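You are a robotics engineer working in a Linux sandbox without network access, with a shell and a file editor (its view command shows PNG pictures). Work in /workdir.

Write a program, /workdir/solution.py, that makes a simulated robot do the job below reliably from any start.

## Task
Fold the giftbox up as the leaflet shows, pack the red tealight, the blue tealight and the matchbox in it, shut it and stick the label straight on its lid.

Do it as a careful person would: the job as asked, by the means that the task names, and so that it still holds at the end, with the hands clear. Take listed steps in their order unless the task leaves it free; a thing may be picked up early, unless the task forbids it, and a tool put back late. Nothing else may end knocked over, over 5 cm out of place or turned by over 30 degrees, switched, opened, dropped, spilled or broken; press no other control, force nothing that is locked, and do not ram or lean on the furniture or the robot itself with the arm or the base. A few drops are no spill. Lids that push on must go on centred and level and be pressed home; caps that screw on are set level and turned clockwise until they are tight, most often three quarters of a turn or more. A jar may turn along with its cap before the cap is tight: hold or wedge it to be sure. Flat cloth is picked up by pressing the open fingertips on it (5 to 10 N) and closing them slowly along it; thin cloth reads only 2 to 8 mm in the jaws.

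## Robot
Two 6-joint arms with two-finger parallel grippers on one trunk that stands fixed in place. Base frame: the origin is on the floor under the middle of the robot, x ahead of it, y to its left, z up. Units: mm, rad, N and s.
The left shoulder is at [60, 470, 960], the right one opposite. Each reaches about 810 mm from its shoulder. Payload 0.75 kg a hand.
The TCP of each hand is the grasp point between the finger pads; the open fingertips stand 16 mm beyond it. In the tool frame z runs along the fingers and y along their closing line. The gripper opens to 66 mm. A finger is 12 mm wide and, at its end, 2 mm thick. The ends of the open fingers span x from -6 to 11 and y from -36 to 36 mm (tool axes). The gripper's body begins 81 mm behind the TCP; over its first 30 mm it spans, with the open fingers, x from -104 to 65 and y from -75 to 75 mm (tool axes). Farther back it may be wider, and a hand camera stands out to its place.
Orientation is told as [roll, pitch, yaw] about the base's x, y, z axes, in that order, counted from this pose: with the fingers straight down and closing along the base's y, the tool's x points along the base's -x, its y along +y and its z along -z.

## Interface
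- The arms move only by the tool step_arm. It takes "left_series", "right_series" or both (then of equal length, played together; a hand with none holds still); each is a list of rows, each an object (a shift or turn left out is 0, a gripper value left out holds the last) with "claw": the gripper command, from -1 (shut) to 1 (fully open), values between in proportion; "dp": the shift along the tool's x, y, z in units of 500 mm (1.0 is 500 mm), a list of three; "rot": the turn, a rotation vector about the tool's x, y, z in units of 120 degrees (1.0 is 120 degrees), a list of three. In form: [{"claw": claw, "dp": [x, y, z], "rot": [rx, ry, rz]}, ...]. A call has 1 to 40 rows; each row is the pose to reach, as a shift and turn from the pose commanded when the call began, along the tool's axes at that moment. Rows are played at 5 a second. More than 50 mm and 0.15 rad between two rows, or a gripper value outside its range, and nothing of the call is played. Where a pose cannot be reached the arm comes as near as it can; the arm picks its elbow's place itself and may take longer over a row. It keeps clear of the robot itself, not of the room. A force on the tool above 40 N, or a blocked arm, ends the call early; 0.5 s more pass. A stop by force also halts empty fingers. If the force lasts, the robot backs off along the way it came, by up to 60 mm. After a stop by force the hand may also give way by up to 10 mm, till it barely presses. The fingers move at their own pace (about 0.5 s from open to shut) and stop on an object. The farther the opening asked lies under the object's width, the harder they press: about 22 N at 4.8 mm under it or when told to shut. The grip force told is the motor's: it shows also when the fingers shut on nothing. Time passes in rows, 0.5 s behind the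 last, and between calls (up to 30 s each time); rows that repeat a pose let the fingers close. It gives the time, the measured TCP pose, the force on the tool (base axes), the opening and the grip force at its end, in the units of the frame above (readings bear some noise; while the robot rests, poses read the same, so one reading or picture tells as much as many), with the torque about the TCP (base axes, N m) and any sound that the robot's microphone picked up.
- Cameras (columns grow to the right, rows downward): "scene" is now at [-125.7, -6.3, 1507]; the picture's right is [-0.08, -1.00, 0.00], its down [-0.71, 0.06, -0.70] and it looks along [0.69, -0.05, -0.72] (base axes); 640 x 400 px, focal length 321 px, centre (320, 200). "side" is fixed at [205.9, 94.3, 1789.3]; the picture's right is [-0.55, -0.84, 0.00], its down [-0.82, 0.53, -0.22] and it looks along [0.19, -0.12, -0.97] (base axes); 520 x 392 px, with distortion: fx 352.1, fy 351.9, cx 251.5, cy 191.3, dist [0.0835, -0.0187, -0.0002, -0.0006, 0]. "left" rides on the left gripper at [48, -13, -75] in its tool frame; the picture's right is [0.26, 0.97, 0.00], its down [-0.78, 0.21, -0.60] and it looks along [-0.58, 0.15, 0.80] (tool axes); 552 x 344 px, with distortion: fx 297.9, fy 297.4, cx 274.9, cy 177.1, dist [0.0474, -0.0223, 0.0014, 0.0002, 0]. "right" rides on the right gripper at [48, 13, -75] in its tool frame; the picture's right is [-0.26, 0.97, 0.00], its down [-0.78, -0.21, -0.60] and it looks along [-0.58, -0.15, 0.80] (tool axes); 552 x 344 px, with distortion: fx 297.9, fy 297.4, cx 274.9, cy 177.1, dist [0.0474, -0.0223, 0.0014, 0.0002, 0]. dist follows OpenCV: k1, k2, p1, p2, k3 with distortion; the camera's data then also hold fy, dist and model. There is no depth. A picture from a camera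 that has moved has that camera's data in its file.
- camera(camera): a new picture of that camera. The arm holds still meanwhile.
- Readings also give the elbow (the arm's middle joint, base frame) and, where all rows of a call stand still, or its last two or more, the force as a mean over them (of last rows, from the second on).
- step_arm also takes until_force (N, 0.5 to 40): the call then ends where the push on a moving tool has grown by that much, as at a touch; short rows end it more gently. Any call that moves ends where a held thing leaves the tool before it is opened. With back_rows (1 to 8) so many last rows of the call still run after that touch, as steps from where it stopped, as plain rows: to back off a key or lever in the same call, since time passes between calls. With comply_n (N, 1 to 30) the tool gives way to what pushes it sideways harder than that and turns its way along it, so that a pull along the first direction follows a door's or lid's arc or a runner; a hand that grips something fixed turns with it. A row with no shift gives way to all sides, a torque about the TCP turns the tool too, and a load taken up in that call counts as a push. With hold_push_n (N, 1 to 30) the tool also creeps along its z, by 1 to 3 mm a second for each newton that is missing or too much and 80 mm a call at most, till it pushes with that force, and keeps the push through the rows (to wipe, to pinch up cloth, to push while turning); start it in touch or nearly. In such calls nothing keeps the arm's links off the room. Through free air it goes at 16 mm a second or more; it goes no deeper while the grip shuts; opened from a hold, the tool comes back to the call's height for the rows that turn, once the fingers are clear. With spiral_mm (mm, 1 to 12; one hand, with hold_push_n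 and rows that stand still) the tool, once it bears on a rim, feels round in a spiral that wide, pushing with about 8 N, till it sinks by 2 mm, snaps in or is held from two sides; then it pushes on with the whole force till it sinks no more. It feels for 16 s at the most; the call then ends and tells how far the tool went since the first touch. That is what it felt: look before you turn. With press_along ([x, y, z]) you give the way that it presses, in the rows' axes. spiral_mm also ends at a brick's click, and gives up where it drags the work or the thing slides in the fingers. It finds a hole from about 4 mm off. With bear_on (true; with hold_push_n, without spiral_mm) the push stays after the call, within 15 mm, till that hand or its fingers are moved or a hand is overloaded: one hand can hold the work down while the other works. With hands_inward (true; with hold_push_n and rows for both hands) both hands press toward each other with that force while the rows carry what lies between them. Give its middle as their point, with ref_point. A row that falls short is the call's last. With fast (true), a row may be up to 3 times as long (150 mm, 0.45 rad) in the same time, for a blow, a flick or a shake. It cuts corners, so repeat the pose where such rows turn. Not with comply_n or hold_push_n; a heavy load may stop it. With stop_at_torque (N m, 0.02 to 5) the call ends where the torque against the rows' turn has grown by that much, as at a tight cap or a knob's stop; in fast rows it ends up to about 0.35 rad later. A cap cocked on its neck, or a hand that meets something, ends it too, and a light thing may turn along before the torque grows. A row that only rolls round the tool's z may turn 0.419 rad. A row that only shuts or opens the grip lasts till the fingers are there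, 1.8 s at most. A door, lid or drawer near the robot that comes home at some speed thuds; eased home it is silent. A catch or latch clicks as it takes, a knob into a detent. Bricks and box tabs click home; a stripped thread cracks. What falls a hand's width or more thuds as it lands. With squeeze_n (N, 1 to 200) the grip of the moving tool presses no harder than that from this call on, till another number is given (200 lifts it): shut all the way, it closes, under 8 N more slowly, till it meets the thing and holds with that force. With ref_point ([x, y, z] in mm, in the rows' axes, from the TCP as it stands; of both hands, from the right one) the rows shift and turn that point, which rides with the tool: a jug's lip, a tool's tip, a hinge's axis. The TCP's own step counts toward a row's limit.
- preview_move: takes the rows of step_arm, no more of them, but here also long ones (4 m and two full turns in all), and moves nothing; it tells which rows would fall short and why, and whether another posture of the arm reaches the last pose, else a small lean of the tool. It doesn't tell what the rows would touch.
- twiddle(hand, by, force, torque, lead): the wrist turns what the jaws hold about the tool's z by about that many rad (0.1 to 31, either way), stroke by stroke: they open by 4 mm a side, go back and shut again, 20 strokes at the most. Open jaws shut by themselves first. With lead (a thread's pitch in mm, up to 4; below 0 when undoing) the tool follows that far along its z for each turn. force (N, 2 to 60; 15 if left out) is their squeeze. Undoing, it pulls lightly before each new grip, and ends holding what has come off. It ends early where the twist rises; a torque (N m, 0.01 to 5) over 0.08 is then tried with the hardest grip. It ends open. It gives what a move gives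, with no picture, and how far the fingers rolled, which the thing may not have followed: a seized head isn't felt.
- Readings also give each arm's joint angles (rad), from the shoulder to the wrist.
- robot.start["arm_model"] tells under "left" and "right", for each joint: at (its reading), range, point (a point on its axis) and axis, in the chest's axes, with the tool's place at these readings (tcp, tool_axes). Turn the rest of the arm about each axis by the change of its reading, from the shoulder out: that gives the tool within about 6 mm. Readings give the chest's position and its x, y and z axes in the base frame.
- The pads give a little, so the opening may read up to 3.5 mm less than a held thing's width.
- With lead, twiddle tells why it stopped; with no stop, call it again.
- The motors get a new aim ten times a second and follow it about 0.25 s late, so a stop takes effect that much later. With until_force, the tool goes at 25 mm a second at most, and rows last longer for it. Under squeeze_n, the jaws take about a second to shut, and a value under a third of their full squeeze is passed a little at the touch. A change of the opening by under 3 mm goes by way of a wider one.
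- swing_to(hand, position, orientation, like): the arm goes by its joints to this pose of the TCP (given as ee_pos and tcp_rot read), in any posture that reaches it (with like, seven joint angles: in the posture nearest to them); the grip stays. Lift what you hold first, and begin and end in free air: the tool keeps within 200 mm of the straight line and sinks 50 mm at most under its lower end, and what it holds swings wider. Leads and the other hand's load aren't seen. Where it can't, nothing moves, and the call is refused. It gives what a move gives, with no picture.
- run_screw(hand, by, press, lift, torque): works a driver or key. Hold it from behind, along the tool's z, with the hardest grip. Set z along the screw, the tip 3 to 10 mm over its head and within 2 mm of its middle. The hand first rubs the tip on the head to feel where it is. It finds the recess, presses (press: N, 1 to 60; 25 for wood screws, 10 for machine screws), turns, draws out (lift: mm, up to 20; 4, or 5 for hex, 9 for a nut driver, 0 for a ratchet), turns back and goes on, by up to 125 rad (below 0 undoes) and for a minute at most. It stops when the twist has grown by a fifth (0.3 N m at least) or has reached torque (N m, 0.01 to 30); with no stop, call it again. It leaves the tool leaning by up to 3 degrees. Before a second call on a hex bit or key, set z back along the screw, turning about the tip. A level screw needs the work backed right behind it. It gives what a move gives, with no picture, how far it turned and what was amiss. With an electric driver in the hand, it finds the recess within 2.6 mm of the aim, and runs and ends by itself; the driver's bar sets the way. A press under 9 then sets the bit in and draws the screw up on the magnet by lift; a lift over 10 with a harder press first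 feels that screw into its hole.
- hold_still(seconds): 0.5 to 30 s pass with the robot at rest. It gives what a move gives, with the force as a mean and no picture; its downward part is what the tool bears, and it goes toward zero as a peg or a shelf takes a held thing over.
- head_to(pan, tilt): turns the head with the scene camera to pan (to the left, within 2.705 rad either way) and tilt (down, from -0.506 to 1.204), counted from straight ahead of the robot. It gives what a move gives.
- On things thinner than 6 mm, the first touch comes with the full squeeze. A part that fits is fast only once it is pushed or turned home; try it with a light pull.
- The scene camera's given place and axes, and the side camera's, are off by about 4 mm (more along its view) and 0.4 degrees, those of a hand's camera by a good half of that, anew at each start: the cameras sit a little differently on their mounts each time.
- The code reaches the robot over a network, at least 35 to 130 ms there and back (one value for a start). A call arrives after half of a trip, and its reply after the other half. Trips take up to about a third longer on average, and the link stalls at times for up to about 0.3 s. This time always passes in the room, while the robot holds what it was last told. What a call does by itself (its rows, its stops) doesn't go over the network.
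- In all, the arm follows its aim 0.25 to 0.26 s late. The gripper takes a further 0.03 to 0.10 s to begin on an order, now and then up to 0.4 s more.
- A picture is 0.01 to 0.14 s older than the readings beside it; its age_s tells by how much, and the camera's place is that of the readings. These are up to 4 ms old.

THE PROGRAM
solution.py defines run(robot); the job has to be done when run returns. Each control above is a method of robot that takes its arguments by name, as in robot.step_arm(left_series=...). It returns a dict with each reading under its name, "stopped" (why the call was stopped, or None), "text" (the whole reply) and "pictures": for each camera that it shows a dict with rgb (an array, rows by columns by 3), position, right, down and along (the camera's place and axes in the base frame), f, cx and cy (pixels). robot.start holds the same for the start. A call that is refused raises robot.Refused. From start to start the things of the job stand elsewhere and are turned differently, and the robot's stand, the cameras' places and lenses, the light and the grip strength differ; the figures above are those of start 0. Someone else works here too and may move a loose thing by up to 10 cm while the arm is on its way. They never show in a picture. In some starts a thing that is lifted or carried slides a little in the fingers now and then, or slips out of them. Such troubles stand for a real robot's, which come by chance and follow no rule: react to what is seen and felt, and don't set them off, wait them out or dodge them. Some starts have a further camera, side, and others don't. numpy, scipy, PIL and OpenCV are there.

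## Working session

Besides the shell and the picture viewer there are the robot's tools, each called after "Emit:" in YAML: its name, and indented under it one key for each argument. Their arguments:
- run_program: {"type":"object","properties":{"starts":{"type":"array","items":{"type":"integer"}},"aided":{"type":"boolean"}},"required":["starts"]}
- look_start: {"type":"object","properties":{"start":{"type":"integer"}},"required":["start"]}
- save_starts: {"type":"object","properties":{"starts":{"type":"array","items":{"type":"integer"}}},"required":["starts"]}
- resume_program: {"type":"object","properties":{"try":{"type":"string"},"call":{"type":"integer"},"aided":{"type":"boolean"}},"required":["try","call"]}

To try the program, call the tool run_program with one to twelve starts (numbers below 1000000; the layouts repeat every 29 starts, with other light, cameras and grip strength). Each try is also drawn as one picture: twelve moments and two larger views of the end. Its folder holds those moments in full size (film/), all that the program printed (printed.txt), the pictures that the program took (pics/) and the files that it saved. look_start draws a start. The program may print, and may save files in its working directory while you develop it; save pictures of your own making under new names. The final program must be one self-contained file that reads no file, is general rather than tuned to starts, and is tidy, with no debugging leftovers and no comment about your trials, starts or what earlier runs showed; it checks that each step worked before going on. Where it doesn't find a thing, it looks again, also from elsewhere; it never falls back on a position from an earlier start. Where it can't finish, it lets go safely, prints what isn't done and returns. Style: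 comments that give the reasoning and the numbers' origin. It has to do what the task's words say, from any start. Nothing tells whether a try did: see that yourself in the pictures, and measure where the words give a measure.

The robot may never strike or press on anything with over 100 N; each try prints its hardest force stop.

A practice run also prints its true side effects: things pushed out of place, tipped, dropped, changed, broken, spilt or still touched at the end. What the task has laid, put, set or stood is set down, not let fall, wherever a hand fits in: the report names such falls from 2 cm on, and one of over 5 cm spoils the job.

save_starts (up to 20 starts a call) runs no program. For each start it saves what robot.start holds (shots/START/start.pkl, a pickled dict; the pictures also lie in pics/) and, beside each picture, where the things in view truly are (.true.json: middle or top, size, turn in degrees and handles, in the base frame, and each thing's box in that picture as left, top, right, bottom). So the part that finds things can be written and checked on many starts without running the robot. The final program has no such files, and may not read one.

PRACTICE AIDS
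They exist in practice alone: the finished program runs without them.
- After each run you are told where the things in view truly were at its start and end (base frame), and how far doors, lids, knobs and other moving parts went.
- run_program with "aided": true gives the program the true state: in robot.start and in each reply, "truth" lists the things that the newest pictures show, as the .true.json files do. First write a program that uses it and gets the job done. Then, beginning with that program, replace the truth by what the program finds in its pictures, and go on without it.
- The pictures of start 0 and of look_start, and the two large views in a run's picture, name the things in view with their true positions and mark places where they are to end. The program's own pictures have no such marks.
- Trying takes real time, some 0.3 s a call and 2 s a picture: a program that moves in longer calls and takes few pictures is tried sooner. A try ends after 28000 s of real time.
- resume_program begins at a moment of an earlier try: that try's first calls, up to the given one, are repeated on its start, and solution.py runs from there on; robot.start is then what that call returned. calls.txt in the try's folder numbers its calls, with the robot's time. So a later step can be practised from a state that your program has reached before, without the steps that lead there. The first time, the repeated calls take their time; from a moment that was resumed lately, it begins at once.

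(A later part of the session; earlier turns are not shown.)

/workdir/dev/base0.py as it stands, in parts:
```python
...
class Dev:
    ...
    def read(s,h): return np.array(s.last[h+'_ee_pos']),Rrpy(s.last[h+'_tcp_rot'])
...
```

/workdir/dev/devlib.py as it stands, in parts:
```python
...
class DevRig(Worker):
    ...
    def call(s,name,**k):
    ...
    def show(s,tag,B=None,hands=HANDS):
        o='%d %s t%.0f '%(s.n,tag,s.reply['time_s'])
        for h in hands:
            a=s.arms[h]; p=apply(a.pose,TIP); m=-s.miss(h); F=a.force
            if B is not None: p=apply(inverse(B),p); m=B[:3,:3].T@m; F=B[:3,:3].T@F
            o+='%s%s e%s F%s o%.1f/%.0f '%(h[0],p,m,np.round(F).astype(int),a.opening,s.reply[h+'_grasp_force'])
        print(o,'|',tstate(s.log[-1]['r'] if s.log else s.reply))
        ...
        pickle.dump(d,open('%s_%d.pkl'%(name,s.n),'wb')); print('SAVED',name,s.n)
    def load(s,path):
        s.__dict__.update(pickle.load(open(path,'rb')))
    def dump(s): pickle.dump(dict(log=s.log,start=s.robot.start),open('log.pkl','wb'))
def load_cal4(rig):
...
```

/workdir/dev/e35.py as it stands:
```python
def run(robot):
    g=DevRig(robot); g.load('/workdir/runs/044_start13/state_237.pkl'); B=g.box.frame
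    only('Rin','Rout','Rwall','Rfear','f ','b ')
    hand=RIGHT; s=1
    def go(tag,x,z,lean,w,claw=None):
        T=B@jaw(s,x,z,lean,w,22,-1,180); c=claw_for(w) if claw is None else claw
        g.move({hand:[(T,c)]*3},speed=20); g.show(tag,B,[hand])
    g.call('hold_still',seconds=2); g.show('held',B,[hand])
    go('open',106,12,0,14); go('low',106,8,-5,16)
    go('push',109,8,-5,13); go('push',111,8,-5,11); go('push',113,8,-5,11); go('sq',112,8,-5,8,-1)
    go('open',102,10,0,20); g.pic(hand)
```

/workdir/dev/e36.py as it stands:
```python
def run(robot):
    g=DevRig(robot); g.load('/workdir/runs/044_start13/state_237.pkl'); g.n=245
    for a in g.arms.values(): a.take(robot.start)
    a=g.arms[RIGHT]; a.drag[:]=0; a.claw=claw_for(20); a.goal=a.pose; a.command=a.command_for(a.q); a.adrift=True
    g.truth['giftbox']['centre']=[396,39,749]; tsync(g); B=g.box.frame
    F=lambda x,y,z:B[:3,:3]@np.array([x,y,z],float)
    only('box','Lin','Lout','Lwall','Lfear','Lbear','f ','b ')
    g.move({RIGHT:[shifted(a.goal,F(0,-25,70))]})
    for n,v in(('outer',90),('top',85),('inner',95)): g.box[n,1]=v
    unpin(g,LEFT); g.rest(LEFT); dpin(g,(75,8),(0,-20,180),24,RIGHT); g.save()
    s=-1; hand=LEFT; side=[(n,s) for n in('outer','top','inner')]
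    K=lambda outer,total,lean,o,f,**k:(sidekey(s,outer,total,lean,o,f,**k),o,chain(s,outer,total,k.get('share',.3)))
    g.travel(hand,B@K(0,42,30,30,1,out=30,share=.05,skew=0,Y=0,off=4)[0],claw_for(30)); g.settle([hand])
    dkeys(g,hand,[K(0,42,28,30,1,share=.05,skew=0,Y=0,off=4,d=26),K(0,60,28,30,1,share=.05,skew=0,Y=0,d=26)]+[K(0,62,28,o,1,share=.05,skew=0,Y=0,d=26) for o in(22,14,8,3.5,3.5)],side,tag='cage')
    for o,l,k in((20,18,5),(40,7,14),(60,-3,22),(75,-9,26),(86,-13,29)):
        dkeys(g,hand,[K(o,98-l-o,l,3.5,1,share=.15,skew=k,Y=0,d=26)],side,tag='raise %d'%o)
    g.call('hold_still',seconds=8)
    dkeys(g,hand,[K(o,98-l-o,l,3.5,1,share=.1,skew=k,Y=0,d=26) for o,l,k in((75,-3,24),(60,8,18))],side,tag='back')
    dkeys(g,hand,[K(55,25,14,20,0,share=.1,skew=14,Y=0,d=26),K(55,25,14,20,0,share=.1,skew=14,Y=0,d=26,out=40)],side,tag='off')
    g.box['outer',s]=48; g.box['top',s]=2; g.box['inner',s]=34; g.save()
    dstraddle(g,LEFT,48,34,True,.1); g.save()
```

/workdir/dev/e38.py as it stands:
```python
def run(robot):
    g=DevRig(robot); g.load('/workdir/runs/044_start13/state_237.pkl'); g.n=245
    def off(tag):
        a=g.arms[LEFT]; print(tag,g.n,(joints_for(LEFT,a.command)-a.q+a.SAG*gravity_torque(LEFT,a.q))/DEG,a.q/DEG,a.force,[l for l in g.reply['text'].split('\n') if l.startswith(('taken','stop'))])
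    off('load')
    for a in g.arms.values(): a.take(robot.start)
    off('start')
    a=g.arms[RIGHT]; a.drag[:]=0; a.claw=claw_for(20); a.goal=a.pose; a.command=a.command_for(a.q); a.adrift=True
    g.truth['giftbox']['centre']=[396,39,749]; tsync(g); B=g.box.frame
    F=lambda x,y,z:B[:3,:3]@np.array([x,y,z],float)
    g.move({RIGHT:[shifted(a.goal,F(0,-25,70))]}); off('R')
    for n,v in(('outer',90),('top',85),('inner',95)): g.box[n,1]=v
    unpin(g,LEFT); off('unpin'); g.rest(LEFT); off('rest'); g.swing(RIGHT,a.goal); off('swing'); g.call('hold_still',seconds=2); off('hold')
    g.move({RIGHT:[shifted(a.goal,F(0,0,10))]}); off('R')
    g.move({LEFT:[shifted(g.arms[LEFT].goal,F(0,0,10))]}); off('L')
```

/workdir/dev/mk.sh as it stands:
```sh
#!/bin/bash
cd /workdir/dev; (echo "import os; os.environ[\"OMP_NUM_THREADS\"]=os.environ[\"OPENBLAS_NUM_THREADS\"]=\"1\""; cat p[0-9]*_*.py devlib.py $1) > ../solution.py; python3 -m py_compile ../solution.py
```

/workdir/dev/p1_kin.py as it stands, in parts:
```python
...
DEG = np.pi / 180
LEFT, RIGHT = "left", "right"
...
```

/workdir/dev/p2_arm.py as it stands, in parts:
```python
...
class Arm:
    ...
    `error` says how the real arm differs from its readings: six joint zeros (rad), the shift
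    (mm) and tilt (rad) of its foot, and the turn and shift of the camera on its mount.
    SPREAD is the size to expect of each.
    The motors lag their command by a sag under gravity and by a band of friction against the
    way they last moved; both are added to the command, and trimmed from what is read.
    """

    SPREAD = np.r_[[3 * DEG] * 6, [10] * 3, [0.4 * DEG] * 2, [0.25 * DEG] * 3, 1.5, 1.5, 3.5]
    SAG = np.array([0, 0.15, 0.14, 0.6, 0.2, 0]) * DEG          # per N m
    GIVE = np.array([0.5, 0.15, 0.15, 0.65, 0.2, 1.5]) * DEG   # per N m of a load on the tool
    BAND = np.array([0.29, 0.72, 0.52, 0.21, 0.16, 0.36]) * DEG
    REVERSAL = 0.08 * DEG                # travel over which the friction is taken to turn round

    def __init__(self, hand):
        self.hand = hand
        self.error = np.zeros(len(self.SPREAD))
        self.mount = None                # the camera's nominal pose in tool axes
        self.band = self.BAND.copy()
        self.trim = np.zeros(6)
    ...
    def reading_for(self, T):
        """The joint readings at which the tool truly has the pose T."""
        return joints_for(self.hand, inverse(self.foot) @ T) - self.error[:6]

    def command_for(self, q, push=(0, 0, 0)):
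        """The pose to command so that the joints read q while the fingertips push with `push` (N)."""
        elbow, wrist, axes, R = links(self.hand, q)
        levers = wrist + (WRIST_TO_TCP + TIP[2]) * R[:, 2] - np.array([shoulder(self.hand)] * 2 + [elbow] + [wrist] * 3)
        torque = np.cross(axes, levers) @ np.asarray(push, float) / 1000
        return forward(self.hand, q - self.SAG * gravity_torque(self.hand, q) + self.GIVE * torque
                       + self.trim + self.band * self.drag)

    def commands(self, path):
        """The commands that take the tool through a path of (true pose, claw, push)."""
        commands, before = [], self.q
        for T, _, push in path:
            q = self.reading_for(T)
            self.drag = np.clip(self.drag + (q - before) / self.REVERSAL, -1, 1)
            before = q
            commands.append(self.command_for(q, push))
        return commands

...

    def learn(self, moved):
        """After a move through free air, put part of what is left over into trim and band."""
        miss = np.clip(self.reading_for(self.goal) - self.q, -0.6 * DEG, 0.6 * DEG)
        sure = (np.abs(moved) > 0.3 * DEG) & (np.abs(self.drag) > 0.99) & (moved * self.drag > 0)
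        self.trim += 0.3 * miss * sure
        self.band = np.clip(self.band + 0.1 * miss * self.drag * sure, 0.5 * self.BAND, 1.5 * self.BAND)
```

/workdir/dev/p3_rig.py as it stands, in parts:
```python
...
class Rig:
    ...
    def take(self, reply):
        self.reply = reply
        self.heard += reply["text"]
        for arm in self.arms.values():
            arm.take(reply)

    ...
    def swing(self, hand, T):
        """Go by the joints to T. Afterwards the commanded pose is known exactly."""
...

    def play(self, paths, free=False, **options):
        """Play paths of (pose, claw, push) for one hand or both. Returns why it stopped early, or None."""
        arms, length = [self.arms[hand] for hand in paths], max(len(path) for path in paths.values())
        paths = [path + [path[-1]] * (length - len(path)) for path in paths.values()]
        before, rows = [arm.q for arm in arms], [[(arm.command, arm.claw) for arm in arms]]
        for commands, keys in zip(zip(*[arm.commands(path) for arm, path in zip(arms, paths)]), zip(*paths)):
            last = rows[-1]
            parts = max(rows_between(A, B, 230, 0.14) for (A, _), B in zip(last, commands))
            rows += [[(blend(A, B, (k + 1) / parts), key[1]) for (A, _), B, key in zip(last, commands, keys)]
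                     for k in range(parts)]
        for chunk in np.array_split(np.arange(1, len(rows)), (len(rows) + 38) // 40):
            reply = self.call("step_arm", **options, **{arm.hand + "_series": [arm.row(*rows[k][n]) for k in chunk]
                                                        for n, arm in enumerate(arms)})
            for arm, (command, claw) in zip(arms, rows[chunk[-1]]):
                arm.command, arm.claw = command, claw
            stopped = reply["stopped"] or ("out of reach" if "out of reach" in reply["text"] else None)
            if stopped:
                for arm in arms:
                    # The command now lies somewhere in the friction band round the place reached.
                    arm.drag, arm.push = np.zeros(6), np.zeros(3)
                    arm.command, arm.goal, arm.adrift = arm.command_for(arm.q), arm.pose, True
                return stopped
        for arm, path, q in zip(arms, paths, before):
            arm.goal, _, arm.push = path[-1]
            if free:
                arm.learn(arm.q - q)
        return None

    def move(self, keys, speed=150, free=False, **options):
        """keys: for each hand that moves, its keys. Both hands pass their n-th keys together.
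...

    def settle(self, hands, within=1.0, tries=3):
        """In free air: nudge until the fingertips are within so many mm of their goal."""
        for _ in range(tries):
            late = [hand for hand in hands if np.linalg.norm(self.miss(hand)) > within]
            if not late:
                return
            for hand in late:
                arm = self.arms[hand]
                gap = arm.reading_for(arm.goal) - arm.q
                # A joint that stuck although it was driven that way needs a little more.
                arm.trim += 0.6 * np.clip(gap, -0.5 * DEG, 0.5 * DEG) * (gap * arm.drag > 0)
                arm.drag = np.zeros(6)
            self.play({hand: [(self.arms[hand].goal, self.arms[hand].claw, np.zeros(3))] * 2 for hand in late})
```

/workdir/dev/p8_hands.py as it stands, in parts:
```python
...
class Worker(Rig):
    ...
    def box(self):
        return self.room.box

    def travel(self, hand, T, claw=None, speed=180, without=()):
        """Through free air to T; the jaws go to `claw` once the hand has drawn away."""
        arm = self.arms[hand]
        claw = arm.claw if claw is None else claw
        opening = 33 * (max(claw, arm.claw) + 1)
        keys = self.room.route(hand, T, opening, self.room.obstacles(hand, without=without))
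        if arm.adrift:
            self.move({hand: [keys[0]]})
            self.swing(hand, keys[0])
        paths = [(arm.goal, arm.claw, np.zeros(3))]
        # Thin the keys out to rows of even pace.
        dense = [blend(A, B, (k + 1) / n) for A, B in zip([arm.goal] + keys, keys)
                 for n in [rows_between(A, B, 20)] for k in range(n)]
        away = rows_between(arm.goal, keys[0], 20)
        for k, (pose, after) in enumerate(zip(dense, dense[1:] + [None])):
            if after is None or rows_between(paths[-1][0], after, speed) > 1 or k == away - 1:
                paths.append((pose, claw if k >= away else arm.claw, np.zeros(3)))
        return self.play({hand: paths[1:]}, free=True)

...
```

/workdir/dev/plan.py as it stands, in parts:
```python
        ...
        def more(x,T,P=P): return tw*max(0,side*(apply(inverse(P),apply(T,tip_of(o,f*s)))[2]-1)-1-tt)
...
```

Emit:
resume_program:
  try: "045_start13"
  call: 245

```text
start 13: the program ran to its end; ended at 535 s after 7 calls; force stops 0; side effects: none; picture: runs/048_start13/film.png
truly, at the start (base frame, mm): giftbox middle [386.0, -19.0, 749.0], turned -90.0 degrees; red tealight middle [321.0, 325.0, 759.0], turned -3.0 degrees; giftbox inside top [390.0, -19.0, 750.0], turned -90.0 degrees; blue tealight middle [585.0, 296.0, 759.0], turned 100.0 degrees; matchbox middle [468.0, 309.0, 756.0], turned -104.0 degrees; label middle [441.0, -324.0, 823.0], turned -90.0 degrees; giftbox front wall middle [317.0, -19.0, 749.0], turned to 0.0 degrees (shut 90.0, open 0.0); giftbox right front ear middle [319.0, -152.0, 749.0], turned to -0.0 degrees (shut 90.0, open 0.0); giftbox right outer wall middle [387.0, -159.0, 749.0], turned to 0.0 degrees (shut 90.0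, open 0.0); giftbox left inner wall middle [386.0, 171.0, 749.0], turned to -0.0 degrees (shut 90.0, open 0.0); giftbox right wall top middle [387.0, -185.0, 749.0], turned to -0.0 degrees (shut 90.0, open 0.0); giftbox left wall top middle [386.0, 146.0, 749.0], turned to -0.0 degrees (shut 90.0, open 0.0); giftbox right inner wall middle [387.0, -210.0, 749.0], turned to -0.0 degrees (shut 90.0, open 0.0); giftbox left outer wall middle [386.0, 120.0, 749.0], turned to 0.0 degrees (shut 90.0, open 0.0); giftbox back wall middle [456.0, -19.0, 749.0], turned to -0.0 degrees (shut 90.0, open 0.0); giftbox right back ear middle [454.0, -152.0, 749.0], turned to 0.0 degrees (shut 90.0, open 0.0)
truly, at the end (base frame, mm): giftbox middle [396.0, 39.0, 749.0], turned -90.0 degrees; red tealight middle [322.0, 325.0, 759.0], turned -3.0 degrees; giftbox inside top [400.0, 39.0, 750.0], turned -90.0 degrees; blue tealight middle [586.0, 296.0, 759.0], turned 100.0 degrees; matchbox middle [469.0, 309.0, 756.0], turned -104.0 degrees; label middle [442.0, -324.0, 823.0], turned -90.0 degrees; giftbox right wall top middle [396.0, -75.0, 796.0], turned to 83.6 degrees (shut 90.0, open 0.0); giftbox right front ear middle [367.0, -75.0, 773.0], turned to 89.3 degrees (shut 90.0, open 0.0); giftbox right inner wall middle [396.0, -72.0, 774.0], turned to 95.4 degrees (shut 90.0, open 0.0); giftbox right outer wall middle [396.0, -77.0, 773.0], turned to 89.3 degrees (shut 90.0, open 0.0); giftbox right lid wing middle [454.0, -86.0, 842.0], turned to 1.4 degrees (shut 90.0, open 0.0); giftbox front wall middle [348.0, 39.0, 772.0], turned to 84.2 degrees (shut 90.0, open 0.0); giftbox lid middle [454.0, 39.0, 840.0], turned to 0.4 degrees (shut 90.0, open 0.0); green project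 board middle [452.0, -19.0, 744.0], turned -90.0 degrees; giftbox tuck flap middle [462.0, 38.0, 905.0], turned to 0.0 degrees (shut 90.0, open 0.0); giftbox back wall middle [446.0, 39.0, 772.0], turned to 82.4 degrees (shut 90.0, open 0.0)
truly, parts that move: giftbox front wall turns from 90 (shut) to 0 (open) degrees: 0 at the start, 0 to 84.2 on the way, 84.2 at the end; giftbox right front ear turns from 90 (shut) to 0 (open) degrees: -0 at the start, -0 to 89.3 on the way, 89.3 at the end; giftbox right outer wall turns from 90 (shut) to 0 (open) degrees: 0 at the start, 0 to 89.3 on the way, 89.3 at the end; giftbox left inner wall turns from 90 (shut) to 0 (open) degrees: -0 at the start, -0 to -0 on the way, -0 at the end; giftbox right wall top turns from 90 (shut) to 0 (open) degrees: -0 at the start, -0 to 83.6 on the way, 83.6 at the end; giftbox left wall top turns from 90 (shut) to 0 (open) degrees: -0 at the start, -0 to 0.7 on the way, 0.7 at the end; giftbox right inner wall turns from 90 (shut) to 0 (open) degrees: -0 at the start, -0 to 95.4 on the way, 95.4 at the end; giftbox left outer wall turns from 90 (shut) to 0 (open) degrees: 0 at the start, 0 to 0 on the way, 0 at the end
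load 245 [ 0.2  2.3  0.6  0.8 -0.  -0.3] [  51.6   36.4   98.7  -25.3   35.5 -105.6] [ 0.2  0.9 16.7] []
start 245 [ 0.1  2.3  0.6  1.2 -0.  -0.6] [  51.7   36.4   98.6  -25.7   35.6 -105.4] [0.3 0.  0.3] []
R 246 [ 0.1  2.3  0.6  1.2 -0.  -0.6] [  51.7   36.4   98.6  -25.7   35.6 -105.4] [-0.1  0.2 -0.5] []
unpin 247 [ 0.1  1.2  0.3  0.5 -0.  -0.3] [  51.7   32.    97.6  -23.6   38.  -108.1] [ 0.7  1.5 -3. ] []
rest 248 [ 0.7  1.2  0.6 -1.7  0.2  2.4] [  9.7 -11.6 122.4  20.8  64.8 -16.8] [ 4.1 -1.   1.1] []
swing 249 [ 0.7  1.1  0.6 -1.7  0.1  2. ] [  9.7 -11.6 122.4  20.9  64.9 -16.3] [ 4.8 -1.8  0.1] []
hold 250 [ 0.7  1.2  0.5 -1.7  0.2  2. ] [  9.7 -11.7 122.5  20.9  64.9 -16.3] [ 3.6 -0.9 -0.2] []
R 251 [ 0.8  1.2  0.5 -1.8  0.1  2.1] [  9.6 -11.7 122.6  21.   64.9 -16.5] [ 2.8 -0.6  0. ] []
L 252 [ 1.1  1.9 -0.5 -1.9  0.5  1.8] [  9.7 -11.7 121.6  20.1  66.5 -15.3] [-2.4  1.1 -1.6] []
```

```bash
cd /workdir/dev; sed -e "s/g.show(tag,B,\[hand\])/g.show(tag,B)/; s/g.show('held',B,\[hand\])/g.show('held',B); print(g.reply['text'])/" e35.py > e38.py; ./mk.sh e38.py
```

```text
(no output)
```

Emit:
resume_program:
  try: "044_start13"
  call: 237

```text
start 13: the program ran to its end; ended at 521 s after 9 calls; force stops 0; side effects: giftbox is still touched; picture: runs/049_start13/film.png
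truly, at the start (base frame, mm): giftbox middle [386.0, -19.0, 749.0], turned -90.0 degrees; red tealight middle [321.0, 325.0, 759.0], turned -3.0 degrees; giftbox inside top [390.0, -19.0, 750.0], turned -90.0 degrees; blue tealight middle [585.0, 296.0, 759.0], turned 100.0 degrees; matchbox middle [468.0, 309.0, 756.0], turned -104.0 degrees; label middle [441.0, -324.0, 823.0], turned -90.0 degrees; giftbox front wall middle [317.0, -19.0, 749.0], turned to 0.0 degrees (shut 90.0, open 0.0); giftbox right front ear middle [319.0, -152.0, 749.0], turned to -0.0 degrees (shut 90.0, open 0.0); giftbox right outer wall middle [387.0, -159.0, 749.0], turned to 0.0 degrees (shut 90.0, open 0.0); giftbox left inner wall middle [386.0, 171.0, 749.0], turned to -0.0 degrees (shut 90.0, open 0.0); giftbox right wall top middle [387.0, -185.0, 749.0], turned to -0.0 degrees (shut 90.0, open 0.0); giftbox left wall top middle [386.0, 146.0, 749.0], turned to -0.0 degrees (shut 90.0, open 0.0); giftbox right inner wall middle [387.0, -210.0, 749.0], turned to -0.0 degrees (shut 90.0, open 0.0); giftbox left outer wall middle [386.0, 120.0, 749.0], turned to 0.0 degrees (shut 90.0, open 0.0); giftbox back wall middle [456.0, -19.0, 749.0], turned to -0.0 degrees (shut 90.0, open 0.0); giftbox right back ear middle [454.0, -152.0, 749.0], turned to 0.0 degrees (shut 90.0, open 0.0)
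truly, at the end (base frame, mm): giftbox middle [396.0, 39.0, 749.0], turned -90.0 degrees; red tealight middle [322.0, 325.0, 759.0], turned -3.0 degrees; giftbox inside top [400.0, 39.0, 750.0], turned -90.0 degrees; blue tealight middle [586.0, 296.0, 759.0], turned 100.0 degrees; matchbox middle [469.0, 309.0, 756.0], turned -104.0 degrees; label middle [442.0, -324.0, 823.0], turned -90.0 degrees; giftbox right inner wall middle [396.0, -72.0, 774.0], turned to 96.0 degrees (shut 90.0, open 0.0); giftbox right outer wall middle [395.0, -77.0, 773.0], turned to 89.4 degrees (shut 90.0, open 0.0); giftbox right wall top middle [395.0, -75.0, 796.0], turned to 83.0 degrees (shut 90.0, open 0.0); giftbox right front ear middle [367.0, -75.0, 773.0], turned to 89.3 degrees (shut 90.0, open 0.0); giftbox left front ear middle [368.0, 151.0, 773.0], turned to 93.0 degrees (shut 90.0, open 0.0); giftbox left back ear middle [427.0, 153.0, 773.0], turned to 87.9 degrees (shut 90.0, open 0.0); giftbox left outer wall middle [397.0, 178.0, 749.0], turned to 0.2 degrees (shut 90.0, open 0.0); giftbox left wall top middle [398.0, 204.0, 749.0], turned to 0.8 degrees (shut 90.0, open 0.0); green project board middle [452.0, -19.0, 744.0], turned -90.0 degrees; giftbox right lid wing middle [453.0, -86.0, 842.0], turned to 1.4 degrees (shut 90.0, open 0.0)
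truly, parts that move: giftbox front wall turns from 90 (shut) to 0 (open) degrees: 0 at the start, 0 to 84.3 on the way, 84.3 at the end; giftbox right front ear turns from 90 (shut) to 0 (open) degrees: -0 at the start, -0 to 89.8 on the way, 89.3 at the end; giftbox right outer wall turns from 90 (shut) to 0 (open) degrees: 0 at the start, 0 to 90.5 on the way, 89.4 at the end; giftbox left inner wall turns from 90 (shut) to 0 (open) degrees: -0 at the start, -0 to -0 on the way, -0 at the end; giftbox right wall top turns from 90 (shut) to 0 (open) degrees: -0 at the start, -0 to 84.9 on the way, 83 at the end; giftbox left wall top turns from 90 (shut) to 0 (open) degrees: -0 at the start, -0 to 0.8 on the way, 0.8 at the end; giftbox right inner wall turns from 90 (shut) to 0 (open) degrees: -0 at the start, -0 to 97.3 on the way, 96 at the end; giftbox left outer wall turns from 90 (shut) to 0 (open) degrees: 0 at the start, 0 to 0.4 on the way, 0.2 at the end
238 held t510 l[-79.6   8.5   4.1] e[-1.8  0.1  0.1] F[-1  0  2] o0.1/26 r[113.9   2.8  14.3] e[ 0.2 -1.6  0.6] F[-3  0  0] o5.4/33  | 
time_s: 510.3
left_ee_pos: [396.2, 125.1, 764.9]
left_tcp_rot: [0.023, 0.328, -3.084]
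left_contact_force: [0.8, 0.4, 0.6]
left_mean force: [-0.26, 0.53, 1.95]
left_torque: [0.05, 0.04, -0.02]
left_opening: 0.1
left_grasp_force: 25.8
left_joint angles: [0.902, 0.635, 0.0, 1.721, -0.447, 0.621, -1.841]
left_elbow: [198.0, 292.2, 1167.1]
right_ee_pos: [390.4, -70.1, 775.7]
right_tcp_rot: [-0.002, 0.382, 3.137]
right_contact_force: [0.1, 1.8, 0.5]
right_mean force: [0.11, 2.74, 0.25]
right_torque: [-0.07, 0.0, 0.14]
right_opening: 5.4
right_grasp_force: 32.9
right_joint angles: [1.002, 0.71, 0.0, 1.536, -0.485, 0.742, -1.799]
right_elbow: [187.4, -263.9, 1149.4]
chest position: [-0.1, 0.1, 960.1]
chest axes: [[1.0, 0.0, 0.0], [0.0, 1.0, 0.0], [0.0, 0.0, 1.0]]
head pan, tilt: [0.0, 0.881]
239 open t512 l[-79.6   8.5   4.2] e[-1.8  0.1  0.2] F[0 0 1] o0.1/26 r[117.    6.3  14.9] e[4.  2.  1.2] F[ 0  1 -1] o14.4/0  | 
240 low t514 l[-79.6   8.5   4.1] e[-1.8  0.1  0.1] F[0 0 0] o0.1/26 r[116.    6.5  17.7] e[2.2 2.1 7.3] F[ 4 -2  1] o16.0/0  | 
241 push t515 l[-79.6   8.5   4.1] e[-1.8  0.1  0.1] F[0 0 0] o0.1/26 r[115.    7.4  17.8] e[-0.3  3.   7.4] F[0 0 1] o12.6/0  | 
242 push t516 l[-79.6   8.5   4.1] e[-1.8  0.1  0.1] F[0 0 0] o0.1/26 r[115.1   7.1  17.4] e[-1.2  2.7  7.1] F[-2  1  0] o10.9/0  | 
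243 push t518 l[-79.4   8.5   4.1] e[-1.6  0.1  0.1] F[0 0 1] o0.1/26 r[120.9   2.2  11.6] e[ 2.5 -2.1  1.3] F[-4  2  0] o10.9/0  | 
244 sq t519 l[-79.2   8.5   4.2] e[-1.3  0.1  0.2] F[0 0 1] o0.1/26 r[120.1   2.6  12.9] e[ 4.2 -1.7  2.8] F[ 6 -3  1] o5.6/33  | 
245 open t521 l[-79.4   8.6   4.2] e[-1.5  0.2  0.2] F[0 0 1] o0.1/26 r[114.3   6.   17.3] e[2.3 1.6 5.6] F[-6  3 -3] o20.2/0  |
```

```bash
cd /workdir/dev; cat > e38.py <<'EOF'
def run(robot):
    g=DevRig(robot); g.load('/workdir/runs/044_start13/state_237.pkl'); B=g.box.frame; T=g.arms[RIGHT].goal
    g.move({RIGHT:[(T,-1)]*10}); g.show('rows',B)
    time.sleep(3); g.move({RIGHT:[(T,-1)]}); g.show('sleep',B)
    g.call('hold_still',seconds=2); g.show('hold',B)
    g.move({RIGHT:[(T,-.5)]*6}); g.show('open',B)
EOF
./mk.sh e38.py; grep -h -B1 -A3 "roll t" ../runs/034*/printed.txt | cut -c1-140
```

```text
68 pin t107 r[ 50.8 -75.7   4.6] e[ 0.8 -0.7  0.6] F[ 1 -1 19] o0  | Lin 69, Lout 6.7, Lwall top 8.7, box [389  41 749] -90 t0
70 roll t119 l[-169.   -27.5   63.3] e[ 0.6 -0.9  0.5] F[ 3  2 -3] o1  | Lin 66, Lout 10, Lwall top 8.4, box [372  41 786] -90 t52, f 52
71 down t122 l[-169.9   -1.2   47.3] e[-0.2  1.  -0.5] F[-2 -3  1] o1  | Lin 70, Lout 6.6, Lwall top 8.2, Rout 0.5, box [384  42 770] -90 t2
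73 flat t125 l[-169.4   15.9   21.3] e[ 0.2  1.2 -0.4] F[-3 -5  2] o1  | Lin 71, Lout 5.3, Lwall top 8.2, Rout 0.5, box [389  41 749] -90 t1
79 pin t133 r[84.6 76.8  3.5] e[-0.4 -1.2 -0.5] F[ 0  1 19] o0  | Lin 71, Lout 5.4, Lwall top 8.3, Rout 0.5, b 0.6, box [390  40 750] -90 t1
82 regrip t139 l[-168.1  -10.7   26. ] e[1.7 1.1 2.7] F[3 3 0] o1  | Lin 68, Lout 7.2, Lwall top 8.3, Rbear 0.6, Rout 0.5, Rwing 0.5, box [3
83 roll t142 l[-169.1   41.4   62.1] e[ 0.7  1.1 -1.3] F[-2 -4 -1] o1 r[84.3 76.7  3.4] e[-0.7 -1.3 -0.6] F[-1 -1 21] o0  | Lin 70, Lout 6.6
85 roll t158 l[-169.1   41.9   62.5] e[ 0.7  1.6 -1. ] F[-2 -4  1] o1  | Lin 70, Lout 7.0, Lwall top 8.4, Rbear 0.7, Rout 0.8, Rwing 0.6, b 
86 down t160 l[-169.    13.6   53.4] e[0.8 1.2 0.4] F[ 4  4 -3] o1  | Lin 70, Lout 5.9, Lwall top 8.3, Rbear 0.8, Rout 0.7, Rwing 0.6, b 36,
88 flat t165 l[-170.5  -10.6   22.2] e[-0.7  1.2 -1.1] F[1 0 2] o1  | Lin 73, Lout 2.9, Lwall top 8.5, Rbear 0.8, Rout 0.5, Rwing 0.6, box [
94 pin t173 r[41.8 18.2  4.7] e[-0.2  0.2  0.7] F[-1  0 21] o0  | Lin 74, Lout 2.6, Lwall top 8.3, Rbear 0.8, Rout 0.4, b 30, box [390  42 7
```

Emit:
resume_program:
  try: "044_start13"
  call: 237

```text
start 13: the program ran to its end; ended at 519 s after 4 calls; force stops 0; side effects: none; picture: runs/050_start13/film.png
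truly, at the start (base frame, mm): giftbox middle [386.0, -19.0, 749.0], turned -90.0 degrees; red tealight middle [321.0, 325.0, 759.0], turned -3.0 degrees; giftbox inside top [390.0, -19.0, 750.0], turned -90.0 degrees; blue tealight middle [585.0, 296.0, 759.0], turned 100.0 degrees; matchbox middle [468.0, 309.0, 756.0], turned -104.0 degrees; label middle [441.0, -324.0, 823.0], turned -90.0 degrees; giftbox front wall middle [317.0, -19.0, 749.0], turned to 0.0 degrees (shut 90.0, open 0.0); giftbox right front ear middle [319.0, -152.0, 749.0], turned to -0.0 degrees (shut 90.0, open 0.0); giftbox right outer wall middle [387.0, -159.0, 749.0], turned to 0.0 degrees (shut 90.0, open 0.0); giftbox left inner wall middle [386.0, 171.0, 749.0], turned to -0.0 degrees (shut 90.0, open 0.0); giftbox right wall top middle [387.0, -185.0, 749.0], turned to -0.0 degrees (shut 90.0, open 0.0); giftbox left wall top middle [386.0, 146.0, 749.0], turned to -0.0 degrees (shut 90.0, open 0.0); giftbox right inner wall middle [387.0, -210.0, 749.0], turned to -0.0 degrees (shut 90.0, open 0.0); giftbox left outer wall middle [386.0, 120.0, 749.0], turned to 0.0 degrees (shut 90.0, open 0.0); giftbox back wall middle [456.0, -19.0, 749.0], turned to -0.0 degrees (shut 90.0, open 0.0); giftbox right back ear middle [454.0, -152.0, 749.0], turned to 0.0 degrees (shut 90.0, open 0.0)
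truly, at the end (base frame, mm): giftbox middle [400.0, 40.0, 749.0], turned -91.0 degrees; red tealight middle [322.0, 325.0, 759.0], turned -3.0 degrees; giftbox inside top [404.0, 40.0, 750.0], turned -91.0 degrees; blue tealight middle [586.0, 296.0, 759.0], turned 100.0 degrees; matchbox middle [469.0, 309.0, 756.0], turned -104.0 degrees; label middle [442.0, -324.0, 823.0], turned -90.0 degrees; giftbox right inner wall middle [398.0, -71.0, 774.0], turned to 96.6 degrees (shut 90.0, open 0.0); giftbox right outer wall middle [398.0, -76.0, 773.0], turned to 89.4 degrees (shut 90.0, open 0.0); giftbox right wall top middle [398.0, -74.0, 796.0], turned to 82.5 degrees (shut 90.0, open 0.0); giftbox right front ear middle [369.0, -73.0, 773.0], turned to 89.3 degrees (shut 90.0, open 0.0); giftbox left front ear middle [373.0, 153.0, 773.0], turned to 93.1 degrees (shut 90.0, open 0.0); giftbox left back ear middle [431.0, 153.0, 773.0], turned to 88.0 degrees (shut 90.0, open 0.0); giftbox left outer wall middle [402.0, 179.0, 749.0], turned to 0.2 degrees (shut 90.0, open 0.0); green project board middle [452.0, -19.0, 744.0], turned -90.0 degrees; giftbox left wall top middle [403.0, 205.0, 749.0], turned to 0.8 degrees (shut 90.0, open 0.0); giftbox front wall middle [352.0, 41.0, 772.0], turned to 84.3 degrees (shut 90.0, open 0.0)
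truly, parts that move: giftbox front wall turns from 90 (shut) to 0 (open) degrees: 0 at the start, 0 to 84.3 on the way, 84.3 at the end; giftbox right front ear turns from 90 (shut) to 0 (open) degrees: -0 at the start, -0 to 89.3 on the way, 89.3 at the end; giftbox right outer wall turns from 90 (shut) to 0 (open) degrees: 0 at the start, 0 to 89.5 on the way, 89.4 at the end; giftbox left inner wall turns from 90 (shut) to 0 (open) degrees: -0 at the start, -0 to -0 on the way, -0 at the end; giftbox right wall top turns from 90 (shut) to 0 (open) degrees: -0 at the start, -0 to 83.3 on the way, 82.5 at the end; giftbox left wall top turns from 90 (shut) to 0 (open) degrees: -0 at the start, -0 to 0.8 on the way, 0.8 at the end; giftbox right inner wall turns from 90 (shut) to 0 (open) degrees: -0 at the start, -0 to 97.6 on the way, 96.6 at the end; giftbox left outer wall turns from 90 (shut) to 0 (open) degrees: 0 at the start, 0 to 0.2 on the way, 0.2 at the end
238 rows t510 l[-79.8   8.7   4.1] e[-2.   0.4  0.1] F[0 1 1] o0.1/26 r[113.7   2.7  14.2] e[-0.1 -1.7  0.5] F[-4  0  0] o5.4/33  | 
239 sleep t514 l[-79.6   8.8   4.2] e[-1.8  0.5  0.2] F[0 0 0] o0.1/26 r[115.2   4.3  14.4] e[ 1.5 -0.1  0.7] F[-2  0  0] o5.4/33  | 
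240 hold t517 l[-79.6   8.8   4.2] e[-1.8  0.5  0.2] F[0 0 0] o0.1/26 r[115.2   4.2  14.5] e[ 1.5 -0.2  0.8] F[-2  1  0] o5.4/33  | 
241 open t518 l[-79.6   8.8   4.2] e[-1.8  0.5  0.2] F[0 0 0] o0.1/26 r[115.1   5.7  15.1] e[1.4 1.3 1.3] F[-3  3 -1] o16.0/0  |
```

```bash
cd /workdir/dev
python3 - <<'EOF'
s=open('p2_arm.py').read()
s=s.replace("SAG = np.array([0, 0.15, 0.14, 0.6, 0.2, 0])","SAG = np.array([0, 0.16, 0.16, 0.8, 0.35, 0])").replace("[0.29, 0.72, 0.52, 0.21, 0.16, 0.36]","[0.29, 0.62, 0.40, 0.10, 0.10, 0.22]")
s=s.replace('''    def commands(self, path):
        """The commands that take the tool through a path of (true pose, claw, push)."""''','''    def commands(self, path, boost=0):
        """The commands that take the tool through a path of (true pose, claw, push)."""''').replace("commands.append(self.command_for(q, push))","commands.append(self.command_for(q + boost, push))")
a=s.index("    def learn(")
s=s[:a]+'''    def learn(self, moved):
        """After a move through free air, put a little of what is left over into trim and band.

        A joint scatters by 0.2 degrees from move to move. Far more means that the robot has
        changed the commanded pose by itself, as it does after an overload.
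        """
        miss = self.reading_for(self.goal) - self.q
        if np.abs(miss * [1, 1, 1, 0.6, 0.8, 0.5]).max() > 0.85 * DEG:
            self.adrift = True
        elif not self.adrift:
            sure = (np.abs(moved) > 0.3 * DEG) & (np.abs(self.drag) > 0.99) & (moved * self.drag > 0)
            self.trim += 0.1 * miss * sure
            self.band = np.clip(self.band + 0.08 * miss * self.drag * sure, 0.6 * self.BAND, 1.5 * self.BAND)
'''
open('p2_arm.py','w').write(s)
s=open('p3_rig.py').read()
s=s.replace("def play(self, paths, free=False, **options):","def play(self, paths, free=False, boost=0, **options):").replace("arm.commands(path) for","arm.commands(path, boost) for")
a=s.index("    def settle(")
s=s[:a]+'''    def settle(self, hand, within=1.2, tries=3):
        """In free air: nudge until the fingertips are within so many mm of their goal."""
        arm, boost = self.arms[hand], np.zeros(6)
        if arm.adrift:
            self.swing(hand, arm.goal)
        for _ in range(tries):
            if np.linalg.norm(self.miss(hand)) <= within:
                return
            gap = arm.reading_for(arm.goal) - arm.q
            # A joint that stuck although it was driven that way needs a little more.
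            boost = np.where(gap * arm.drag > 0, boost + 0.7 * np.clip(gap, -0.5 * DEG, 0.5 * DEG), 0)
            arm.drag = np.zeros(6)
            self.play({hand: [(arm.goal, arm.claw, np.zeros(3))] * 2}, boost=boost)
'''
open('p3_rig.py','w').write(s)
s=open('p8_hands.py').read()
s=s.replace("        return self.play({hand: paths[1:]}, free=True)","""        stopped = self.play({hand: paths[1:]}, free=True)
        if arm.adrift and not stopped:
            self.swing(hand, T)
        return stopped""")
open('p8_hands.py','w').write(s)
import re
for f in('devlib.py','e36.py'):
    s=open(f).read(); s=re.sub(r"settle\(\[(\w+)\]",r"settle(\1",s); s=s.replace("    def load(s,path):\n        s.__dict__.update(pickle.load(open(path,'rb')))","    def load(s,path):\n        s.__dict__.update(pickle.load(open(path,'rb')))\n        for a in s.arms.values(): a.band=np.clip(a.band,.6*a.BAND,1.5*a.BAND)"); open(f,'w').write(s)
s=open('e36.py').read()
s=s.replace("    for a in g.arms.values(): a.take(robot.start)","    for a in g.arms.values(): a.take(robot.start); a.band=a.BAND.copy(); a.trim*=0")
open('e36.py','w').write(s)
EOF
./mk.sh e36.py
```

```text
(no output)
```

Emit:
resume_program:
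  try: "045_start13"
  call: 245
  aided: true

```text
start 13: the program ran to its end; ended at 596 s after 42 calls; force stops 0; side effects: none; picture: runs/051_start13/film.png
truly, at the start (base frame, mm): giftbox middle [386.0, -19.0, 749.0], turned -90.0 degrees; red tealight middle [321.0, 325.0, 759.0], turned -3.0 degrees; giftbox inside top [390.0, -19.0, 750.0], turned -90.0 degrees; blue tealight middle [585.0, 296.0, 759.0], turned 100.0 degrees; matchbox middle [468.0, 309.0, 756.0], turned -104.0 degrees; label middle [441.0, -324.0, 823.0], turned -90.0 degrees; giftbox front wall middle [317.0, -19.0, 749.0], turned to 0.0 degrees (shut 90.0, open 0.0); giftbox right front ear middle [319.0, -152.0, 749.0], turned to -0.0 degrees (shut 90.0, open 0.0); giftbox right outer wall middle [387.0, -159.0, 749.0], turned to 0.0 degrees (shut 90.0, open 0.0); giftbox left inner wall middle [386.0, 171.0, 749.0], turned to -0.0 degrees (shut 90.0, open 0.0); giftbox right wall top middle [387.0, -185.0, 749.0], turned to -0.0 degrees (shut 90.0, open 0.0); giftbox left wall top middle [386.0, 146.0, 749.0], turned to -0.0 degrees (shut 90.0, open 0.0); giftbox right inner wall middle [387.0, -210.0, 749.0], turned to -0.0 degrees (shut 90.0, open 0.0); giftbox left outer wall middle [386.0, 120.0, 749.0], turned to 0.0 degrees (shut 90.0, open 0.0); giftbox back wall middle [456.0, -19.0, 749.0], turned to -0.0 degrees (shut 90.0, open 0.0); giftbox right back ear middle [454.0, -152.0, 749.0], turned to 0.0 degrees (shut 90.0, open 0.0)
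truly, at the end (base frame, mm): giftbox middle [398.0, 46.0, 749.0], turned -89.0 degrees; red tealight middle [322.0, 325.0, 759.0], turned -3.0 degrees; giftbox inside top [402.0, 46.0, 750.0], turned -89.0 degrees; blue tealight middle [586.0, 297.0, 759.0], turned 100.0 degrees; matchbox middle [469.0, 309.0, 756.0], turned -104.0 degrees; label middle [442.0, -324.0, 823.0], turned -90.0 degrees; giftbox right inner wall middle [400.0, -65.0, 774.0], turned to 95.4 degrees (shut 90.0, open 0.0); giftbox right outer wall middle [400.0, -70.0, 773.0], turned to 89.3 degrees (shut 90.0, open 0.0); giftbox right wall top middle [400.0, -68.0, 796.0], turned to 83.7 degrees (shut 90.0, open 0.0); green project board middle [452.0, -19.0, 744.0], turned -90.0 degrees; giftbox left inner wall middle [397.0, 170.0, 800.0], turned to 77.0 degrees (shut 90.0, open 0.0); giftbox left front ear middle [368.0, 159.0, 773.0], turned to 89.2 degrees (shut 90.0, open 0.0); giftbox left wall top middle [397.0, 191.0, 789.0], turned to 27.3 degrees (shut 90.0, open 0.0); giftbox left outer wall middle [397.0, 176.0, 768.0], turned to 52.5 degrees (shut 90.0, open 0.0); giftbox left lid wing middle [455.0, 171.0, 842.0], turned to 2.9 degrees (shut 90.0, open 0.0); giftbox front wall middle [350.0, 45.0, 772.0], turned to 83.6 degrees (shut 90.0, open 0.0)
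truly, parts that move: giftbox front wall turns from 90 (shut) to 0 (open) degrees: 0 at the start, 0 to 84.2 on the way, 83.6 at the end; giftbox right front ear turns from 90 (shut) to 0 (open) degrees: -0 at the start, -0 to 89.3 on the way, 89.3 at the end; giftbox right outer wall turns from 90 (shut) to 0 (open) degrees: 0 at the start, 0 to 89.3 on the way, 89.3 at the end; giftbox left inner wall turns from 90 (shut) to 0 (open) degrees: -0 at the start, -0 to 136.2 on the way, 77 at the end; giftbox right wall top turns from 90 (shut) to 0 (open) degrees: -0 at the start, -0 to 83.7 on the way, 83.7 at the end; giftbox left wall top turns from 90 (shut) to 0 (open) degrees: -0 at the start, -1.8 to 52.6 on the way, 27.3 at the end; giftbox right inner wall turns from 90 (shut) to 0 (open) degrees: -0 at the start, -0 to 95.4 on the way, 95.4 at the end; giftbox left outer wall turns from 90 (shut) to 0 (open) degrees: 0 at the start, 0 to 92 on the way, 52.5 at the end
  64.1] e[ 1.7 -0.9 -0.3] F[-2 -2  2] o56.0/0  | Lbear 88, Lin 51, Lout 79, Lwall top 3.3, box [397  40 749] -90 t0
273 push 0.8 t575 l[-120.2   -3.3   54.9] e[ 1.3 -0.6  0.2] F[-3 -2  2] o56.1/0  | Lbear 89, Lin 63, Lout 87, Lwall top 6.1, box [397  40 749] -90 t0
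274 push 1.0 t576 l[-114.    -3.3   43.9] e[ 2.5 -0.7  0.9] F[-3 -2  2] o56.1/0  | Lbear 89, Lin 79, Lout 90, Lwall top 10, box [397  40 749] -90 t0
      close {'strain': (8, 0)}
275 close t577 l[-106.1   -1.    45.6] e[-2.  -1.6 -3. ] F[-4 -4  2] o30.7/1  | Lbear 97, Lin 86, Lout 91, Lwall top 8.3, box [397  40 749] -90 t0
SAVED state 275
276 down 105 t578 l[-105.4    1.8   43.5] e[-1.   0.7  0.8] F[-5 -3  4] o30.3/1  | Lbear 101, Lin 91, Lout 92, Lwall top 10, box [397  40 749] -90 t0
277 down 120 t580 l[-106.1    4.3   37.3] e[-0.9  2.4 -0.1] F[-4 -4  2] o27.9/1  | Lbear 102, Lin 108, Lout 92, Lwall top 8.8, box [398  40 749] -90 t0
278 down 135 t582 l[-107.9    4.6   32.6] e[-1.6  2.   0.7] F[-3 -3  2] o23.0/2  | Lbear 96, Lin 126, Lout 91, Lwall top 7.9, box [398  40 749] -90 t0
279 down 150 t585 l[-109.9    4.8   26.8] e[-2.2  1.4  0.5] F[-2 -1  2] o20.5/1  | Lbear 89, Lin 134, Lout 90, Lwall top 14, box [398  40 749] -90 t0
   STOP 280 stopped in row 5 (left hand): the held thing left the tool; the commanded pose is now the measured one
280 down 165 t587 l[-110.1    4.8   21.8] e[0. 0. 0.] F[ 2  2 -1] o17.0/3  | Lbear 90, Lin 136, Lout 90, Lwall top 20, box [398  40 749] -90 t0
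   STOP 281 stopped in row 3 (left hand): the held thing left the tool; the commanded pose is now the measured one
281 down 173 t588 l[-112.3    5.9   21.1] e[0. 0. 0.] F[2 0 1] o14.8/0  | Lbear 90, Lin 131, Lout 90, Lwall top 34, box [399  40 749] -90 t0, f 84
   STOP 282 stopped in row 3 (left hand): the held thing left the tool; the commanded pose is now the measured one
282 down 180 t589 l[-114.     5.7   17.2] e[0. 0. 0.] F[2 1 0] o8.2/2  | Lbear 90, Lin 126, Lout 90, Lwall top 50, box [400  40 749] -90 t0, f 84
      close {'floor': (9, 0)}
283 squeeze t593 l[-114.8    5.5   17.2] e[-0.8 -0.2  0. ] F[1 1 0] o5.0/29  | Lbear 90, Lin 127, Lout 90, Lwall top 53, box [401  40 749] -90 t0, f 84
SAVED state 284
285 open t594 l[-113.8    5.8   17.3] e[0.2 0.1 0.1] F[ 2  1 -1] o20.4/0  | Lfear 89, Lin 122, Lout 90, Lwall top 42, box [401  41 749] -90 t0, f 84
287 up t596 l[-114.6  -20.1   88.7] e[-0.5 -0.7  1.5] F[ 3  3 -2] o20.4/0  | Lfear 89, Lin 77, Lout 52, Lwall top 27, box [398  46 749] -89 t0
SAVED state 287
```

```bash
cd /workdir; head -12 runs/051*/printed.txt
```

```text
255 pin t537 r[74.7  8.2  5.4] e[-0.3  0.2  1.4] F[ 5 -4 20] o0.0/24  | b 82, box [396  39 749] -90 t0, f 84
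SAVED state 255
257 cage t542 l[-181.2   -0.1   24.3] e[-1.6 -0.1 -0.3] F[0 0 2] o2.8/0  | Lbear 88, Lin 51, Lout 4.0, Lwall top 3.8, box [397  39 749] -90 t0, f 84
258 raise 20 t543 l[-168.6   -0.    43.1] e[-0.2 -1.7 -2.5] F[-2 -1 -4] o3.0/2  | Lbear 88, Lin 54, Lout 21, Lwall top 5.3, box [397  39 749] -90 t0
259 raise 40 t545 l[-155.1    1.2   59.1] e[-0.8 -2.7 -2.9] F[-1 -1 -4] o3.0/1  | Lbear 88, Lin 45, Lout 41, Lwall top 3.9, box [397  39 749] -90 t0
260 raise 60 t546 l[-136.2    2.8   73.1] e[-0.5 -0.9 -0.3] F[-4 -3  0] o3.0/1  | Lbear 88, Lin 33, Lout 64, Lwall top 0.9, box [397  39 749] -90 t0
261 raise 75 t548 l[-122.1    3.4   76.8] e[-1.7 -0.2 -1.2] F[-5 -3  0] o3.2/1  | Lbear 88, Lin 29, Lout 76, box [397  39 749] -90 t0
262 raise 86 t548 l[-110.1    3.6   77.9] e[-1.3  0.1 -1.1] F[-5 -2  2] o3.3/2  | Lbear 89, Lin 24, Lout 87, Lwall top -1.1, box [397  39 749] -90 t0
264 back t559 l[-142.3    3.8   72.2] e[-1.1 -0.  -1.4] F[ 3  3 -2] o3.2/1  | Lbear 88, Lin 28, Lout 61, Lwall top -1.8, box [397  39 749] -90 t0
265 off t561 l[-156.6    2.7  108.4] e[ 0.7 -1.2 -1.2] F[ 0  1 -3] o20.2/0  | Lin 35, Lwall top -0.4, b 82, box [397  40 749] -90 t0, f 84
SAVED state 265
270 hover t572 l[-193.1   -2.7   61.1] e[ 1.1 -0.1  0.4] F[ 1 -1 -2] o56.3/0  | Lin 35, Lout 50, Lwall top -0.4, b 82, box [397  40 749] -90 t0, f 84
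```

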